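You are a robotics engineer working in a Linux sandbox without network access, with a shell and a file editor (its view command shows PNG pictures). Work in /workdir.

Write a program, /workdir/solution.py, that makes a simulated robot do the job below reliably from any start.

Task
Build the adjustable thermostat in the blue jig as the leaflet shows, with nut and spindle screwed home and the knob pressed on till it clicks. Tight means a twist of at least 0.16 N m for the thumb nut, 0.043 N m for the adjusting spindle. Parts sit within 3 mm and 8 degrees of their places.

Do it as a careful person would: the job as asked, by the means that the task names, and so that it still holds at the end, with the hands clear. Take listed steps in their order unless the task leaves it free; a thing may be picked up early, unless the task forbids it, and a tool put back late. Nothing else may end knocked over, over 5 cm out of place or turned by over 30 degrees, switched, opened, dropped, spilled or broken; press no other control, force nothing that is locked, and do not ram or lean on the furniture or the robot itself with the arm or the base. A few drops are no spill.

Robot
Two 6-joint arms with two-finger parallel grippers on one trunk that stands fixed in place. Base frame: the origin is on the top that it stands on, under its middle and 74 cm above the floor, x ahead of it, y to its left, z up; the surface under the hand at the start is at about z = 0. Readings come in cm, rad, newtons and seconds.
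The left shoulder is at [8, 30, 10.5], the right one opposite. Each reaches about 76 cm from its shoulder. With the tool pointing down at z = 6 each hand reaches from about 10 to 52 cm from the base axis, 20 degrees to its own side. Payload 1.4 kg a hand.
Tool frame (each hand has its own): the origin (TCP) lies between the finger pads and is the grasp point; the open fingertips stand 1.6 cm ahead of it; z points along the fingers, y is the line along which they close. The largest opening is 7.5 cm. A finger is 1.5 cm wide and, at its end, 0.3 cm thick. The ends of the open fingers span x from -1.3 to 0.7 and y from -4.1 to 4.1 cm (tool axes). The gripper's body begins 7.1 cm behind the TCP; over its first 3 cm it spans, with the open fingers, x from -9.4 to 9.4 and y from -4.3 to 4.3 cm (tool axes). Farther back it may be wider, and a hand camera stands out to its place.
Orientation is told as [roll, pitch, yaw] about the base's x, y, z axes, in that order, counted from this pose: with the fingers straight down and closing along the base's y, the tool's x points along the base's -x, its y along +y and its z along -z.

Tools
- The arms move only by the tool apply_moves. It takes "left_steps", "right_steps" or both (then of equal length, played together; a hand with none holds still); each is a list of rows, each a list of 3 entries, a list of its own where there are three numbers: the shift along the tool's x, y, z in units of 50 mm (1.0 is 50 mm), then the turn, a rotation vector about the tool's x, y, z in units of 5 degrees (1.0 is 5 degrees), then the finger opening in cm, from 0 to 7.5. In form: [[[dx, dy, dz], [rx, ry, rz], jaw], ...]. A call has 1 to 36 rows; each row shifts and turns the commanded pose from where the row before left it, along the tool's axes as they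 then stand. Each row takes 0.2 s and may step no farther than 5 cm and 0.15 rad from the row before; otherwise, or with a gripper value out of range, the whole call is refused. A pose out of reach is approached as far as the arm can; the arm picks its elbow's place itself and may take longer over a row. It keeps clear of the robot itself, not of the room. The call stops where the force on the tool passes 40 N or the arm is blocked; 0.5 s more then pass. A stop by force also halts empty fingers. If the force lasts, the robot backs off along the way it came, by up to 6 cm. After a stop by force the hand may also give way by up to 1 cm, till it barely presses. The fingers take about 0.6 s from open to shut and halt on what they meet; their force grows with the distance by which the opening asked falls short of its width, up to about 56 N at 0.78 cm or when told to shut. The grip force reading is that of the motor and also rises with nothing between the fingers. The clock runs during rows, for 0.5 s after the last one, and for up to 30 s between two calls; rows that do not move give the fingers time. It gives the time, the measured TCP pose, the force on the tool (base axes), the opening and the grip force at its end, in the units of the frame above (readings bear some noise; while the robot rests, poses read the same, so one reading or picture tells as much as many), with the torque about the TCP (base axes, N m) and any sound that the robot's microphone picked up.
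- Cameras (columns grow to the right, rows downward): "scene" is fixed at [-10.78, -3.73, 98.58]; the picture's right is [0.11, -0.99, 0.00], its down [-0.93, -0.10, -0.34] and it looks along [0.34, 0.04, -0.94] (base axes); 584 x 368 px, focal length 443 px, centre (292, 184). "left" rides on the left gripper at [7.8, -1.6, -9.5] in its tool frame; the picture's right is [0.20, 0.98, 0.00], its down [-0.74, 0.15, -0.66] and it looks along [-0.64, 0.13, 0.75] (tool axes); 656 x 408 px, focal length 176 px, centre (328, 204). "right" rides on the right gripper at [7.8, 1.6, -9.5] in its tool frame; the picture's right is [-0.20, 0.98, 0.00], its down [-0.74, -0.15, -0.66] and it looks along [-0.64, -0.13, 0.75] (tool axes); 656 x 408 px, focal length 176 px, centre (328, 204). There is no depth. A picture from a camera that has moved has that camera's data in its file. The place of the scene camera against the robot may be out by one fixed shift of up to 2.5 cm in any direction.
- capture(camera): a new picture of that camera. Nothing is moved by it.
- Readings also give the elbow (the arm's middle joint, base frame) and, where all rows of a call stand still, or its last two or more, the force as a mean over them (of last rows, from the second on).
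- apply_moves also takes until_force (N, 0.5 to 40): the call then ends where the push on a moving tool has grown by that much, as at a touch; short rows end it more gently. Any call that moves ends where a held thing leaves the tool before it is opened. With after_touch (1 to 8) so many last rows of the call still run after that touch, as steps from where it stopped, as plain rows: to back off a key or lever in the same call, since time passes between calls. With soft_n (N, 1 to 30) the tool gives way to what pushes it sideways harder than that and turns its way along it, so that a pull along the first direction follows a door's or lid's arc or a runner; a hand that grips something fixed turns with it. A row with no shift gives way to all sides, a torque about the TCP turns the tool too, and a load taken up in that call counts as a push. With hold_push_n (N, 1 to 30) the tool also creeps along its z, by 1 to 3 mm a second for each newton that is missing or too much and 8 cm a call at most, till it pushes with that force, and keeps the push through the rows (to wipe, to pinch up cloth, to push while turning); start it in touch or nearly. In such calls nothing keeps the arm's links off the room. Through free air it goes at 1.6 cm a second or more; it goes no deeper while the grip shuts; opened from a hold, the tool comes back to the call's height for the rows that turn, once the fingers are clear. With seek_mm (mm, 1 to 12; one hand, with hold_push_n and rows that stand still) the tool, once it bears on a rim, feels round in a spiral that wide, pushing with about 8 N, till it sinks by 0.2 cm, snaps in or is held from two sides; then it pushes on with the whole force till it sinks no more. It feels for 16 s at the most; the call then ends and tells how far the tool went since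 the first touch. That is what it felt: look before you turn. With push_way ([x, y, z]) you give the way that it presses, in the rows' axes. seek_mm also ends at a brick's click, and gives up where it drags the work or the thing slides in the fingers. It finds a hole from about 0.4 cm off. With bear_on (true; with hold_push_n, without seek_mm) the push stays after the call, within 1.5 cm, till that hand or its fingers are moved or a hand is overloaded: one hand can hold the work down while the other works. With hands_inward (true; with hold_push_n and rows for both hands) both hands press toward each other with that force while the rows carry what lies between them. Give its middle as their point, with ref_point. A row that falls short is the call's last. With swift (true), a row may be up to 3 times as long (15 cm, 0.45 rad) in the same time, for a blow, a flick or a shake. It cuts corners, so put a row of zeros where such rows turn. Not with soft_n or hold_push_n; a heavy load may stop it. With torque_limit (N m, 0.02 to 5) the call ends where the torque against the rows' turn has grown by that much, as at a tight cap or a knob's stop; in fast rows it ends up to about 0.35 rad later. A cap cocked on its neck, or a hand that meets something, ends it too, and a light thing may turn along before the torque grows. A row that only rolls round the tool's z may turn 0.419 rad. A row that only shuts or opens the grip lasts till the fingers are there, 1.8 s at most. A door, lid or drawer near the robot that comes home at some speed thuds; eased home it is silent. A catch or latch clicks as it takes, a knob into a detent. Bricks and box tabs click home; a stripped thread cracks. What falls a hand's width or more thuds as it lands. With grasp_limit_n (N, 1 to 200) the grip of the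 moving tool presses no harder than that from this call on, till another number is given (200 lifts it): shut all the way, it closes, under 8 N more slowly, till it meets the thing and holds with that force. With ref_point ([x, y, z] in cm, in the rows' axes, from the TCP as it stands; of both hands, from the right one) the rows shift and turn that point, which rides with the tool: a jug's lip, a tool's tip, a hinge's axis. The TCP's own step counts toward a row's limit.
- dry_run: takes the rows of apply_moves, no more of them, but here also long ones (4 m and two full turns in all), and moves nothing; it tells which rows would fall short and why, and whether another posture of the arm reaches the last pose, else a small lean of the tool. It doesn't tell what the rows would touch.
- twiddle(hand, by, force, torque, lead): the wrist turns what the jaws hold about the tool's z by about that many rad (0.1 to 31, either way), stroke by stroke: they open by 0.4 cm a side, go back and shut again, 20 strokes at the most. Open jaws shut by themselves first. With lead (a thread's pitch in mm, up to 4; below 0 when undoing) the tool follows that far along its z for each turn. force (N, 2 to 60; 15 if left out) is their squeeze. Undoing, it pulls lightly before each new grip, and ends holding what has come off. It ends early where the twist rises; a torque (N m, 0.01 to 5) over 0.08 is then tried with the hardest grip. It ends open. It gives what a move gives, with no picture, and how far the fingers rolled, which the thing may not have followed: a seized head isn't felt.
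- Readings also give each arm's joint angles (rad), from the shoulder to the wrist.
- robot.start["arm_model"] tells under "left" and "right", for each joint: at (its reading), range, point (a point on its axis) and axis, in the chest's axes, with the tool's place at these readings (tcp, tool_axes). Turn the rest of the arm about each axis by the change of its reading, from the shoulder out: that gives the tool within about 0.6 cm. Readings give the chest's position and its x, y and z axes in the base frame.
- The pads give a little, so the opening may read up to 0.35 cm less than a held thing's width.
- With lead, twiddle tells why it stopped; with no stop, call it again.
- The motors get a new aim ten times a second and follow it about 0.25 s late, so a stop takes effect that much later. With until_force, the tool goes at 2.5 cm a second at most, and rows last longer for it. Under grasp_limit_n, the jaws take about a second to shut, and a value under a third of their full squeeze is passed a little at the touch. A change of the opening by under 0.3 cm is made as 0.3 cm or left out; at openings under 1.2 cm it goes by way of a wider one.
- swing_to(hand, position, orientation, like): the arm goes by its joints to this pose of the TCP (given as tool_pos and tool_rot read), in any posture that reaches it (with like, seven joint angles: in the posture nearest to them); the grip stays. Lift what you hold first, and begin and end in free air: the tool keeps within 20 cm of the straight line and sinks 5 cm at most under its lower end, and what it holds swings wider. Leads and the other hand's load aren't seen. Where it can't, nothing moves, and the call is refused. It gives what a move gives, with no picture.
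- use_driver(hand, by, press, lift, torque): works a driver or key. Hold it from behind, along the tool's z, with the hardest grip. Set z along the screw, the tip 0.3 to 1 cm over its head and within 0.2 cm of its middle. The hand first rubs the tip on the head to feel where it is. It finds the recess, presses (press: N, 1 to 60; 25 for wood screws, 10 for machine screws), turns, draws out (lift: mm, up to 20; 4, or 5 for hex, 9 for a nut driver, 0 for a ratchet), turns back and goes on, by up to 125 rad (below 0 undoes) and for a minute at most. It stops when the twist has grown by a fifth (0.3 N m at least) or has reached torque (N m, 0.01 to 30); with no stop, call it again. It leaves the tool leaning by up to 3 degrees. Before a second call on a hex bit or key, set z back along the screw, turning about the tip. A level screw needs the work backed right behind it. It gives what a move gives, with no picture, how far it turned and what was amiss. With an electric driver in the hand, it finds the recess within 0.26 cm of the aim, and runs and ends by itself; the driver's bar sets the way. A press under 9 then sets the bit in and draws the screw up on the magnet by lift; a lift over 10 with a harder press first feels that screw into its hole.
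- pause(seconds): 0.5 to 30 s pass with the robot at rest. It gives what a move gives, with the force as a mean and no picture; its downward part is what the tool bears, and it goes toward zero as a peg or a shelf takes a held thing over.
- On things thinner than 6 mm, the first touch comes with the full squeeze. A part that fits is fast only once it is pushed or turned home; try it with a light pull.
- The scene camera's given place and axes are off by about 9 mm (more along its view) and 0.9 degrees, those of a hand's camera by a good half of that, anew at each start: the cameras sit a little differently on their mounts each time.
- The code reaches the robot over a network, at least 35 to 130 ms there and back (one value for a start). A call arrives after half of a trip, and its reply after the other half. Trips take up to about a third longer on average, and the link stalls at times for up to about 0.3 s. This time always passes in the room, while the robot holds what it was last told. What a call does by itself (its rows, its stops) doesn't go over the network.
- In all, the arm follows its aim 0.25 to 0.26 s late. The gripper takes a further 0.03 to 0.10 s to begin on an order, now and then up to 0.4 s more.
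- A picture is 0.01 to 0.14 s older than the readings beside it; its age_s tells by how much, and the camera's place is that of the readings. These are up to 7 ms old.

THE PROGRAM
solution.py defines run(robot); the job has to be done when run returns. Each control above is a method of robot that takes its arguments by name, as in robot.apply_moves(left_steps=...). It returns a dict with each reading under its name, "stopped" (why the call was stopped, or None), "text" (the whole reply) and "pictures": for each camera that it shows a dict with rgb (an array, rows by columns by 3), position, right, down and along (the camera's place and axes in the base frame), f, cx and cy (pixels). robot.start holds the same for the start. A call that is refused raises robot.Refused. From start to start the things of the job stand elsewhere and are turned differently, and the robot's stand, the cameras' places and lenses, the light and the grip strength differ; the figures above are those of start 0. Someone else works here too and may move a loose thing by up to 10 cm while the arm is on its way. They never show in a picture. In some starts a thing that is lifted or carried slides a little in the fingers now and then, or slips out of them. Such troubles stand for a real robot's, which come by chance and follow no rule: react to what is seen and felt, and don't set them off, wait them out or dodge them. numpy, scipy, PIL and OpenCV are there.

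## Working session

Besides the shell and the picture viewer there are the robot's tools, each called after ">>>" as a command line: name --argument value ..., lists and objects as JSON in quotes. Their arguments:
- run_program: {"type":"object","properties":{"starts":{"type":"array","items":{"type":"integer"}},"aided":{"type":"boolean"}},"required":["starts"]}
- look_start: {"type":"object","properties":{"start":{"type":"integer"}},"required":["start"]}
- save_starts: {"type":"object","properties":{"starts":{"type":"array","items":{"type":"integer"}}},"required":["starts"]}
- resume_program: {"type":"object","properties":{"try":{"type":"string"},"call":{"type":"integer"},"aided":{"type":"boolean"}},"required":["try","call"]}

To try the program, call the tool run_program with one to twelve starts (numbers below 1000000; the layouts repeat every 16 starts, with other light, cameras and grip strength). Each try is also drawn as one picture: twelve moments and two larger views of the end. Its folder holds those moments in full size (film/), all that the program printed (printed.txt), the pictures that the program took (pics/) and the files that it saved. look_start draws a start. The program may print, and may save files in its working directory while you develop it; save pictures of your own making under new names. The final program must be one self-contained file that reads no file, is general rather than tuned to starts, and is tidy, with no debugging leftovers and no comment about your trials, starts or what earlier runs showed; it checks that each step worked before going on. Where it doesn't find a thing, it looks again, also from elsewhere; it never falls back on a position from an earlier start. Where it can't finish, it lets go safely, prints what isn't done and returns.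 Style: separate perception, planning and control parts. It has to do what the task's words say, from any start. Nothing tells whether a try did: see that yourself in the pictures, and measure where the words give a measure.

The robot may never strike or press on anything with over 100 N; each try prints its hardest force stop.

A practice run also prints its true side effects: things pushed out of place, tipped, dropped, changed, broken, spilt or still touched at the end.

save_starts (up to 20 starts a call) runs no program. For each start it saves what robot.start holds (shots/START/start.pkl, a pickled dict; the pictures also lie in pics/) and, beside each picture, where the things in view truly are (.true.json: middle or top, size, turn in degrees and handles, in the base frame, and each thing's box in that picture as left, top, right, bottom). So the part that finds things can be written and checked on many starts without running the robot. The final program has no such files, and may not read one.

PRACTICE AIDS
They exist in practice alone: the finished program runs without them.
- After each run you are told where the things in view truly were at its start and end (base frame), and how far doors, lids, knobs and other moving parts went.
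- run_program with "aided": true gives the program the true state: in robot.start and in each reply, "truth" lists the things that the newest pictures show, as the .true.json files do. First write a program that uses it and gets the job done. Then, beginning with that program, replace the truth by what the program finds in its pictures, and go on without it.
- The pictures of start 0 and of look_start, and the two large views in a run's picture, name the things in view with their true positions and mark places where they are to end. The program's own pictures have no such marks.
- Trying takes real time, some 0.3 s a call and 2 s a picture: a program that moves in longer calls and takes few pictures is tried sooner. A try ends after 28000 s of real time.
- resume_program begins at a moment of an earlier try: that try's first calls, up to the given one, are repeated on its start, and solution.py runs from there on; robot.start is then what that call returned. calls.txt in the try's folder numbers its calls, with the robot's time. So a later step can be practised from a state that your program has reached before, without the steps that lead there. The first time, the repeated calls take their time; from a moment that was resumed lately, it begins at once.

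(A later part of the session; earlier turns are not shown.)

View /workdir/v/a.png

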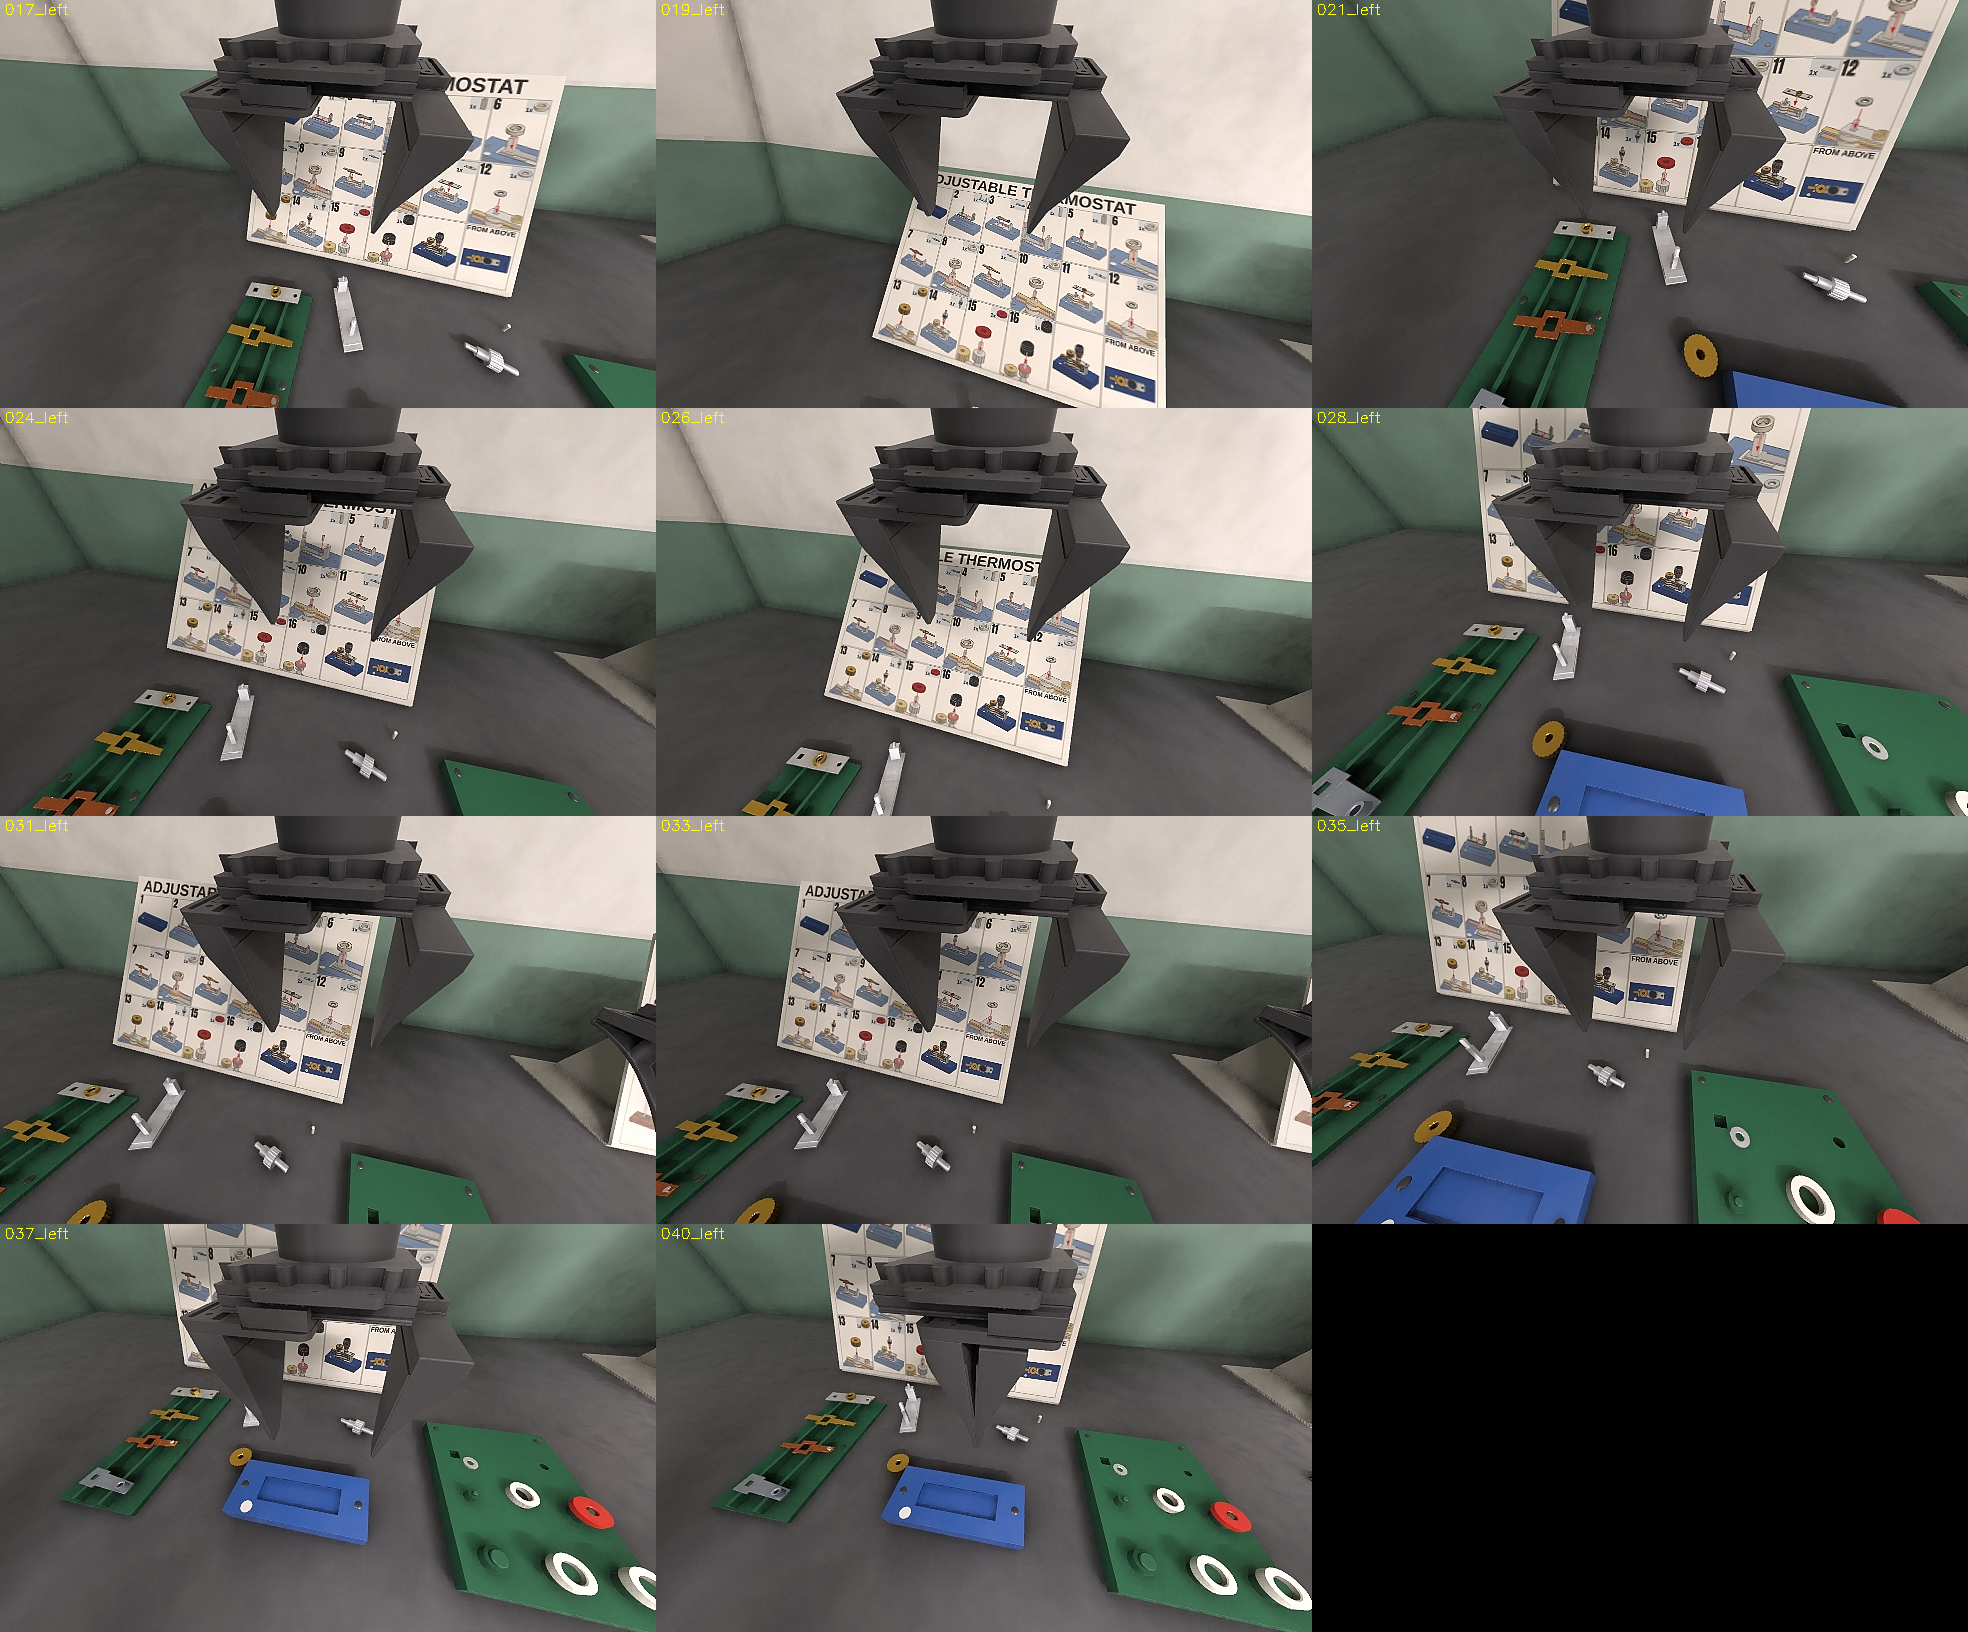

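```bash
cd /workdir; cat > dev.py <<'EOF'
import numpy as np, pickle, time, os
from scipy.spatial.transform import Rotation as Rot
R0=np.diag([-1.,1.,-1.])
def rpy2R(r): return Rot.from_euler('xyz',r).as_matrix()@R0
def R2rpy(R): return Rot.from_matrix(R@R0).as_euler('xyz')
def rv(R): return Rot.from_matrix(R).as_rotvec()
def ex(v): return Rot.from_rotvec(v).as_matrix()
class Dev:
    def __init__(s,robot):
        s.r=robot; s.last=robot.start; s.log=[]; s.shots=[]
        s.cmd={h:s.pose(h) for h in('left','right')}; s.jaw={h:s.last[h+'_finger_gap'] for h in('left','right')}
        s.jaw={h:min(7.5,max(0,j)) for h,j in s.jaw.items()}
    def pose(s,h): return np.array(s.last[h+'_tool_pos']),rpy2R(s.last[h+'_tool_rot'])
    def call(s,h,rows,**k):
        r=s.r.apply_moves(**{h+'_steps':rows},**k); s.last=r
        s.log.append(dict(h=h,rows=rows,k=k,cmd=s.cmd[h],r={a:b for a,b in r.items() if a not in('pictures','truth')}))
        if r['stopped']: print('STOP',r['stopped'])
        return r
    def path(s,h,poses,jaw=None,**k):
        if jaw is not None: s.jaw[h]=jaw
        for i in range(0,len(poses),36):
            rows=[]; p,R=s.cmd[h]
            for q,Q in poses[i:i+36]:
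                rows.append([list(map(float,R.T@(q-p)/5)),list(map(float,np.degrees(rv(R.T@Q))/5)),float(s.jaw[h])]); p,R=q,Q
            s.cmd[h]=(p,R); r=s.call(h,rows,**k)
        return r
    def line(s,h,p1,R1,step=2.5,astep=.12):
        p0,Ra=s.cmd[h]; v=rv(Ra.T@R1); p1=np.array(p1,float)
        n=max(1,int(np.ceil(max(np.linalg.norm(p1-p0)/step,np.linalg.norm(v)/astep))))
        return [(p0+(p1-p0)*i/n,Ra@ex(v*i/n)) for i in range(1,n+1)]
    def goto(s,h,p,R,jaw=None,step=2.5,**k):
        R=np.array(R,float)
        if R.shape==(3,): R=rpy2R(R)
        r=s.path(h,s.line(h,p,R,step),jaw,**k)
        q,Q=s.pose(h); e=np.linalg.norm(q-p)
        if e>2.5: print('far',np.round(p,1),q,[l for l in r['text'].split('\n') if 'short' in l])
        return r
    def snap(s,h,tag=''):
        r=s.r.capture(camera=h); pic=r['pictures'][h]
        s.shots.append(dict(h=h,tag=tag,pic=pic,truth=r.get('truth'),cmd=s.cmd.get(h),r={a:b for a,b in s.last.items() if a not in('pictures','truth')}))
        return pic
    def save(s):
        pickle.dump(dict(log=s.log,shots=s.shots,model=s.r.start.get('arm_model')),open('log.pkl','wb'))
EOF
python3 -c "
import pickle,numpy as np
d=pickle.load(open('shots/0/start.pkl','rb'))
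def bp(c,u,v,z):
    r=c['along']+c['right']*(u-c['cx'])/c['f']+c['down']*(v-c['cy'])/c['f']; return c['position']+r*(z-c['position'][2])/r[2]
c=d['pictures']['scene']; print(bp(c,298,95,0),bp(c,150,79,0))
c=d['pictures']['left']; print(bp(c,83,149,0),bp(c,380,197,0))
"
```

```text
[4.95001019e+01 1.14738201e+00 1.42108547e-14] [5.01797777e+01 3.98269318e+01 1.42108547e-14]
[47.4119686  -0.43647396  0.        ] [46.6757159  38.85993019  0.        ]
```

```bash
cd /workdir; cat >> dev.py <<'EOF'
class Kin:
    J=[0,1,3,4,5,6]
    def __init__(s,m,chest=(0,0,10.5)):
        s.at=np.array(m['at'])[s.J]; s.rng=np.array(m['range'])[s.J]
        s.pt=np.array(m['point'])[s.J]+chest; s.ax=np.array(m['axis'])[s.J]; s.ax/=np.linalg.norm(s.ax,axis=1)[:,None]
        s.p=np.array(m['tcp'])+chest; s.R=Rot.from_matrix(np.array(m['tool_axes']).T).as_matrix()
    def fk(s,q,jac=False):
        R=np.eye(3);t=np.zeros(3);A=[];P=[]
        for i in range(6):
            A.append(R@s.ax[i]);P.append(R@s.pt[i]+t)
            Q=ex(s.ax[i]*(q[i]-s.at[i])); t=t+R@(s.pt[i]-Q@s.pt[i]); R=R@Q
        p=R@s.p+t; Rr=R@s.R
        if not jac: return p,Rr
        A=np.array(A);P=np.array(P)
        return p,Rr,np.vstack([np.cross(A,p-P).T,A.T])
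    def ik(s,p,R,q=None,clip=False):
        q=np.array(s.at if q is None else q,float)
        for i in range(60):
            a,B,J=s.fk(q,True); e=np.r_[p-a,rv(R@B.T)*20]; J[3:]*=20
            if np.abs(e).max()<1e-4: break
            d=np.linalg.solve(J.T@J+.3*np.eye(6),J.T@e); q+=d*min(1,.4/np.abs(d).max())
            if clip: q=np.clip(q,s.rng[:,0],s.rng[:,1])
        m=np.minimum(q-s.rng[:,0],s.rng[:,1]-q)
        return q,(m.min() if np.abs(e).max()<1e-2 else -9)
EOF
python3 -c "
from dev import *
d=pickle.load(open('shots/0/start.pkl','rb'))
K=Kin(d['arm_model']['left'])
np.set_printoptions(precision=2,suppress=True,linewidth=200)
for pitch in (0,-.3,-.6,-1.,-1.57):
  print('pitch',pitch)
  for z in (1.5,5,8,12,16,20,25):
    print(z,np.array([K.ik(np.array([6+r,30,z]),rpy2R([0,pitch,0]))[1] for r in range(8,66,4)]))
print(np.arange(8,66,4))
print(K.ik(np.array([25,0,5]),rpy2R([0,0,0])))
"
```

```text
pitch 0
1.5 [ 0.39  0.5   0.63  0.67  0.66  0.63  0.57  0.5   0.39  0.23 -9.   -9.   -9.   -9.   -9.  ]
5 [ 0.34  0.44  0.5   0.52  0.52  0.49  0.44  0.37  0.26  0.09 -9.   -9.   -9.   -9.   -9.  ]
8 [ 0.22  0.31  0.37  0.4   0.4   0.38  0.33  0.26  0.14 -0.09 -9.   -9.   -9.   -9.   -9.  ]
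12 [ 0.07  0.15  0.2   0.23  0.24  0.22  0.17  0.1  -0.04 -9.   -9.   -9.   -9.   -9.   -9.  ]
16 [-0.08 -0.    0.05  0.08  0.08  0.06  0.01 -0.09 -9.   -9.   -9.   -9.   -9.   -9.   -9.  ]
20 [-0.22 -0.15 -0.11 -0.08 -0.09 -0.11 -0.18 -0.35 -9.   -9.   -9.   -9.   -9.   -9.   -9.  ]
25 [-0.4  -0.34 -0.31 -0.3  -0.31 -0.37 -9.   -9.   -9.   -9.   -9.   -9.   -9.   -9.   -9.  ]
pitch -0.3
1.5 [ 0.28  0.33  0.42  0.53  0.66  0.8   0.95  0.91  0.85  0.77  0.66  0.49 -9.   -9.   -9.  ]
5 [ 0.35  0.47  0.54  0.64  0.76  0.81  0.81  0.78  0.72  0.65  0.53  0.32 -9.   -9.   -9.  ]
8 [ 0.26  0.41  0.53  0.61  0.66  0.69  0.69  0.66  0.61  0.53  0.41 -9.   -9.   -9.   -9.  ]
12 [ 0.14  0.27  0.37  0.45  0.5   0.53  0.53  0.5   0.45  0.37  0.21 -9.   -9.   -9.   -9.  ]
16 [ 0.02  0.14  0.23  0.3   0.35  0.37  0.37  0.34  0.28  0.17 -9.   -9.   -9.   -9.   -9.  ]
20 [-0.09  0.01  0.09  0.15  0.19  0.21  0.2   0.17  0.09 -9.   -9.   -9.   -9.   -9.   -9.  ]
25 [-0.25 -0.16 -0.09 -0.04 -0.01 -0.01 -0.03 -0.11 -9.   -9.   -9.   -9.   -9.   -9.   -9.  ]
pitch -0.6
1.5 [ 0.03  0.19  0.22  0.28  0.38  0.5   0.64  0.8   0.96  1.15  1.2   1.11  0.99  0.73 -9.  ]
5 [ 0.14  0.33  0.35  0.41  0.5   0.61  0.74  0.88  1.04  1.14  1.08  0.99  0.87  0.54 -9.  ]
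8 [ 0.22  0.42  0.48  0.53  0.6   0.71  0.83  0.97  1.06  1.03  0.97  0.88  0.75 -9.   -9.  ]
12 [ 0.2   0.37  0.53  0.66  0.76  0.84  0.89  0.91  0.9   0.87  0.82  0.72  0.56 -9.   -9.  ]
16 [ 0.13  0.27  0.41  0.53  0.62  0.69  0.73  0.75  0.74  0.71  0.65  0.54 -9.   -9.   -9.  ]
20 [ 0.04  0.17  0.29  0.39  0.47  0.53  0.57  0.59  0.58  0.54  0.46  0.27 -9.   -9.   -9.  ]
25 [-0.08  0.04  0.14  0.22  0.29  0.34  0.37  0.38  0.36  0.29  0.07 -9.   -9.   -9.   -9.  ]
pitch -1.0
1.5 [-0.67 -0.51 -0.2  -0.03  0.01  0.11  0.24  0.38  0.53  0.7   0.87  1.06  1.27  1.32  1.17]
5 [-0.46 -0.3  -0.04  0.11  0.14  0.21  0.32  0.45  0.6   0.75  0.93  1.11  1.32  1.38  1.19]
8 [-0.31 -0.15  0.07  0.23  0.25  0.32  0.41  0.53  0.67  0.82  0.99  1.17  1.38  1.41  1.12]
12 [-0.13  0.01  0.18  0.39  0.41  0.46  0.55  0.65  0.78  0.92  1.08  1.27  1.43  1.3   0.99]
16 [0.02 0.14 0.29 0.46 0.58 0.62 0.7  0.79 0.91 1.05 1.21 1.33 1.28 1.16 0.79]
20 [0.16 0.27 0.4  0.54 0.7  0.79 0.86 0.95 1.06 1.2  1.21 1.18 1.12 0.97 0.42]
25 [ 0.17  0.32  0.46  0.59  0.71  0.82  0.9   0.96  1.    1.01  1.01  0.97  0.89  0.55 -9.  ]
pitch -1.57
1.5 [-1.43 -1.56 -1.72 -1.95 -0.52 -1.58 -0.94 -0.6  -0.38 -0.22 -0.08  0.05  0.17  0.29  0.42]
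5 [-1.25 -1.33 -1.4  -1.47 -0.4  -1.29 -0.53 -0.3  -0.16 -0.04  0.07  0.17  0.28  0.39  0.5 ]
8 [-1.08 -1.11 -1.11 -0.99 -0.36 -0.23 -0.09 -0.    0.06  0.13  0.21  0.29  0.38  0.48  0.58]
12 [-0.85 -0.83 -0.75 -0.53 -0.09 -0.09 -0.    0.12  0.27  0.36  0.4   0.45  0.52  0.6   0.7 ]
16 [-0.64 -0.59 -0.47 -0.26  0.06  0.06  0.12  0.22  0.35  0.49  0.59  0.62  0.67  0.74  0.83]
20 [-0.45 -0.38 -0.26 -0.07  0.18  0.22  0.27  0.35  0.45  0.58  0.73  0.79  0.83  0.88  0.96]
25 [-0.23 -0.16 -0.05  0.11  0.29  0.43  0.46  0.53  0.62  0.73  0.86  1.    1.02  1.07  1.14]
[ 8 12 16 20 24 28 32 36 40 44 48 52 56 60 64]
(array([0.91, 0.45, 1.58, 1.12, 1.57, 0.91]), np.float64(0.4166616517998518))
```

```bash
cd /workdir; cat >> dev.py <<'EOF'
CAMP={'left':np.array([7.8,-1.6,-9.5]),'right':np.array([7.8,1.6,-9.5])}
CAMR={'left':Rot.from_matrix(np.array([[.2,.98,0],[-.74,.15,-.66],[-.64,.13,.75]]).T).as_matrix(),
      'right':Rot.from_matrix(np.array([[-.2,.98,0],[-.74,-.15,-.66],[-.64,-.13,.75]]).T).as_matrix()}
def joints_of(K,q):
    R=np.eye(3);t=np.zeros(3);P=[]
    for i in range(6):
        P.append(R@K.pt[i]+t); Q=ex(K.ax[i]*(q[i]-K.at[i])); t=t+R@(K.pt[i]-Q@K.pt[i]); R=R@Q
    return np.array(P)
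def jpath(K,q0,q1):
    p0,_=K.fk(q0);p1,_=K.fk(q1)
    n=int(max(np.abs(q1-q0).sum()/.11,np.linalg.norm(p1-p0)/2.5,1))+1
    return [K.fk(q0+(q1-q0)*i/n) for i in range(1,n+1)]
EOF
cat > plan_leaf.py <<'EOF'
from dev import *
from scipy.optimize import minimize
d=pickle.load(open('shots/0/start.pkl','rb'))
K=Kin(d['arm_model']['left'])
a=np.radians(27); up=np.array([np.sin(a),0,np.cos(a)]); n=np.array([-np.cos(a),0,np.sin(a)]); O=np.array([47.3,41.5,0])
body=np.array([[0,0,1.6,.5],[0,0,-5,3],[3,2,-8,2.5],[-3,2,-8,2.5],[3,-2,-8,2.5],[-3,-2,-8,2.5],[7.8,-1.6,-9.5,2.5],[0,0,-13,3.5]])
def clear(q):
    p,R=K.fk(q); P=np.vstack([p+body[:,:3]@R.T,joints_of(K,q)[3:]]); r=np.r_[body[:,3],4.5,4.5,4]
    return min(((P-O)@n-r).min(),(P[:,2]-r-4.5).min())
def cost(q,T,q0):
    p,R=K.fk(q); c=p+R@CAMP['left']; Rc=R@CAMR['left']
    pts=T+np.array([[0,0,0],[0,3.4,0],[0,-3.4,0],up*3.8,-up*3.8]); X=(pts-c)@Rc; z=np.maximum(X[:,2],.5)
    u=176*X[:,0]/z; v=176*X[:,1]/z
    area=abs((u[1]-u[2])*(v[3]-v[4])-(u[3]-u[4])*(v[1]-v[2]))
    out=np.maximum(abs(u)-315,0).sum()+np.maximum(abs(v)-195,0).sum()
    occ=np.maximum(np.minimum(110-abs(u),v+45),0).sum()
    m=np.minimum(q-K.rng[:,0],K.rng[:,1]-q)
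    return -np.log(area+1)+(out+occ)*.03+max(0,2.2-clear(q))*2+np.maximum(.12-m,0).sum()*20+.03*((q-q0)**2).sum()+np.maximum(1-X[:,2],0).sum(),area
rng=np.random.default_rng(0); Q=[]; q0=K.at.copy()
for row in range(3):
  for col in (range(6) if row%2==0 else range(5,-1,-1)):
    T=O+np.array([0,-(4.2+6.7*col),0])+up*(5+8.2*(2-row))
    best=None
    for t in range(4):
        s=K.ik(T+n*8,rpy2R([0,-.6,1.5]),clip=True)[0]+rng.normal(0,.3,6) if t or not Q else Q[-1]
        r=minimize(lambda q:cost(q,T,q0)[0],s,method='Nelder-Mead',options=dict(maxfev=700,initial_simplex=np.vstack([s,s+np.eye(6)*.25])))
        if best is None or r.fun<best.fun: best=r
    q=best.x; print(row,col,q.round(2),round(np.sqrt(cost(q,T,q0)[1])),round(clear(q),1),round(min(clear(q0+(q-q0)*t) for t in np.linspace(0,1,15)),1),flush=True); Q.append(q); q0=q
pickle.dump(Q,open('leafq.pkl','wb'))
EOF
time python3 plan_leaf.py
```

```text
0 0 [-0.19  0.47  1.16  1.12  2.09  1.38] 260 2.2 2.2
0 1 [0.08 0.49 1.07 1.09 2.55 1.21] 259 2.2 2.0
0 2 [0.18 0.61 0.82 1.33 2.42 1.19] 245 2.3 2.2
0 3 [0.31 0.42 1.26 1.17 2.25 1.79] 231 2.2 1.8
0 4 [0.44 0.41 1.31 1.09 2.24 1.86] 217 2.2 2.1
0 5 [0.49 0.56 1.04 1.25 2.02 1.82] 228 2.2 2.0
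1 5 [0.52 0.58 1.22 1.21 2.04 1.82] 238 2.2 2.1
1 4 [0.47 0.55 1.23 1.36 2.22 1.94] 230 3.6 2.2
1 3 [0.44 0.56 1.26 1.36 2.7  1.88] 249 2.2 2.2
1 2 [0.09 0.57 1.22 1.37 2.04 1.69] 292 2.2 1.9
1 1 [0.01 0.43 1.41 1.2  2.24 1.67] 258 2.2 2.1
1 0 [-0.03  0.42  1.41  1.09  2.58  1.42] 239 2.2 2.1
2 0 [-0.08  0.52  1.4   1.42  2.32  1.56] 199 2.3 2.2
2 1 [0.02 0.58 1.29 1.4  2.25 1.3 ] 207 2.2 2.2
2 2 [0.24 0.64 1.24 1.34 2.46 1.16] 217 2.2 2.2
2 3 [0.36 0.71 1.11 1.41 2.39 1.21] 220 2.4 2.2
2 4 [0.49 0.75 1.02 1.42 2.37 1.15] 210 2.2 2.2
2 5 [0.6  0.8  0.92 1.42 2.35 1.17] 203 2.2 2.1
real	0m13.565s
user	0m13.417s
sys	0m0.144s
```

```bash
cd /workdir; cat > solution.py <<'EOF'
import sys; sys.path.insert(0,'/workdir')
from dev import *
def run(robot):
    D=Dev(robot); K=Kin(robot.start['arm_model']['left'])
    D.goto('left',[37,30,13],[0,0,0],jaw=0.)
    q=K.ik(*D.cmd['left'])[0]
    for i,q1 in enumerate(pickle.load(open('/workdir/leafq.pkl','rb'))):
        D.path('left',jpath(K,q,q1)); q=q1; D.snap('left','leaf%d'%i)
    q1=K.ik(np.array([33,12,11]),rpy2R([0,0,0]))[0]; D.path('left',jpath(K,q,q1))
    D.save()
EOF
```

```text
(no output)
```

>>> run_program --starts '[0]' --aided true

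```text
start 0: the program ran to its end; ended at 48 s after 38 calls; force stops 0; side effects: none; picture: runs/004_start0/film.png
truly, at the start (base frame, cm): thermostat bracket middle [39.5, 21.9, 2.1], turned 18.0 degrees; bimetal strip middle [25.4, 30.6, 1.8], turned -95.0 degrees; ceramic push pin middle [41.7, 2.5, 0.7], turned 40.0 degrees; ceramic spacer middle [31.2, -9.3, 1.9], turned -90.0 degrees; copper contact blade middle [30.6, 30.4, 1.6], turned -86.0 degrees; ceramic spacer middle [25.5, -8.9, 2.7], turned -93.0 degrees; brass contact blade middle [35.0, 31.1, 1.4], turned -91.0 degrees; ceramic spacer middle [25.5, -13.4, 2.7], turned -90.0 degrees; steel bridge middle [39.8, 31.7, 1.8], turned -88.0 degrees; washer middle [34.1, -5.9, 1.7], turned -85.0 degrees; red stop ring middle [30.3, -13.4, 2.6], turned -90.0 degrees; thumb nut middle [30.7, 19.0, 0.6], turned -135.0 degrees; adjusting spindle middle [37.9, 6.4, 0.9], turned 70.0 degrees; black knob middle [15.3, -11.0, 0.9], turned -88.0 degrees; stiff-lead thermostat middle [37.6, -31.2, 4.7], turned -84.0 degrees; stiff-lead thermostat middle [37.6, -37.3, 4.7], turned -103.0 degrees
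truly, at the end (base frame, cm): thermostat bracket middle [39.5, 21.9, 2.1], turned 18.0 degrees; bimetal strip middle [25.4, 30.6, 1.8], turned -95.0 degrees; ceramic push pin middle [41.7, 2.5, 0.7], turned 40.0 degrees; ceramic spacer middle [31.2, -9.3, 1.9], turned -90.0 degrees; copper contact blade middle [30.6, 30.4, 1.6], turned -86.0 degrees; ceramic spacer middle [25.5, -8.9, 2.7], turned -93.0 degrees; brass contact blade middle [35.0, 31.1, 1.4], turned -91.0 degrees; ceramic spacer middle [25.5, -13.4, 2.7], turned -90.0 degrees; steel bridge middle [39.8, 31.7, 1.8], turned -88.0 degrees; washer middle [34.1, -5.9, 1.7], turned -85.0 degrees; red stop ring middle [30.3, -13.4, 2.6], turned -90.0 degrees; thumb nut middle [30.7, 19.0, 0.6], turned -135.0 degrees; adjusting spindle middle [37.9, 6.4, 0.9], turned 70.0 degrees; black knob middle [15.3, -11.0, 0.9], turned -88.0 degrees; stiff-lead thermostat middle [37.6, -31.2, 4.7], turned -84.0 degrees; stiff-lead thermostat middle [37.6, -37.3, 4.7], turned -103.0 degrees
```

```bash
cd /workdir; cat runs/004_start0/printed.txt; cat > t1.py <<'EOF'
from dev import *
import cv2
L=pickle.load(open('runs/004_start0/log.pkl','rb'))
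a=np.radians(27); up=np.array([np.sin(a),0,np.cos(a)]); O=np.array([47.3,41.5,0])
out={};i=0
for row in range(3):
  for col in (range(6) if row%2==0 else range(5,-1,-1)):
    T=O+np.array([0,-(4.2+6.7*col),0])+up*(5+8.2*(2-row)); c=L['shots'][i]['pic']; i+=1
    u,v=np.meshgrid(np.linspace(-5.5,5.5,600),np.linspace(6,-6,655))
    P=T+u[...,None]*np.array([0,-1,0])+v[...,None]*up-c['position']
    z=P@c['along']; x=c['f']*(P@c['right'])/z+c['cx']; y=c['f']*(P@c['down'])/z+c['cy']
    out[row,col]=cv2.remap(c['rgb'][:,:,::-1],x.astype('f4'),y.astype('f4'),cv2.INTER_CUBIC)
for row in range(3):
    cv2.imwrite(f'v/leaf{row}.png',np.vstack([np.hstack([out[row,c] for c in range(3*k,3*k+3)]) for k in range(2)]))
EOF
python3 t1.py
```

```text
(no output)
```

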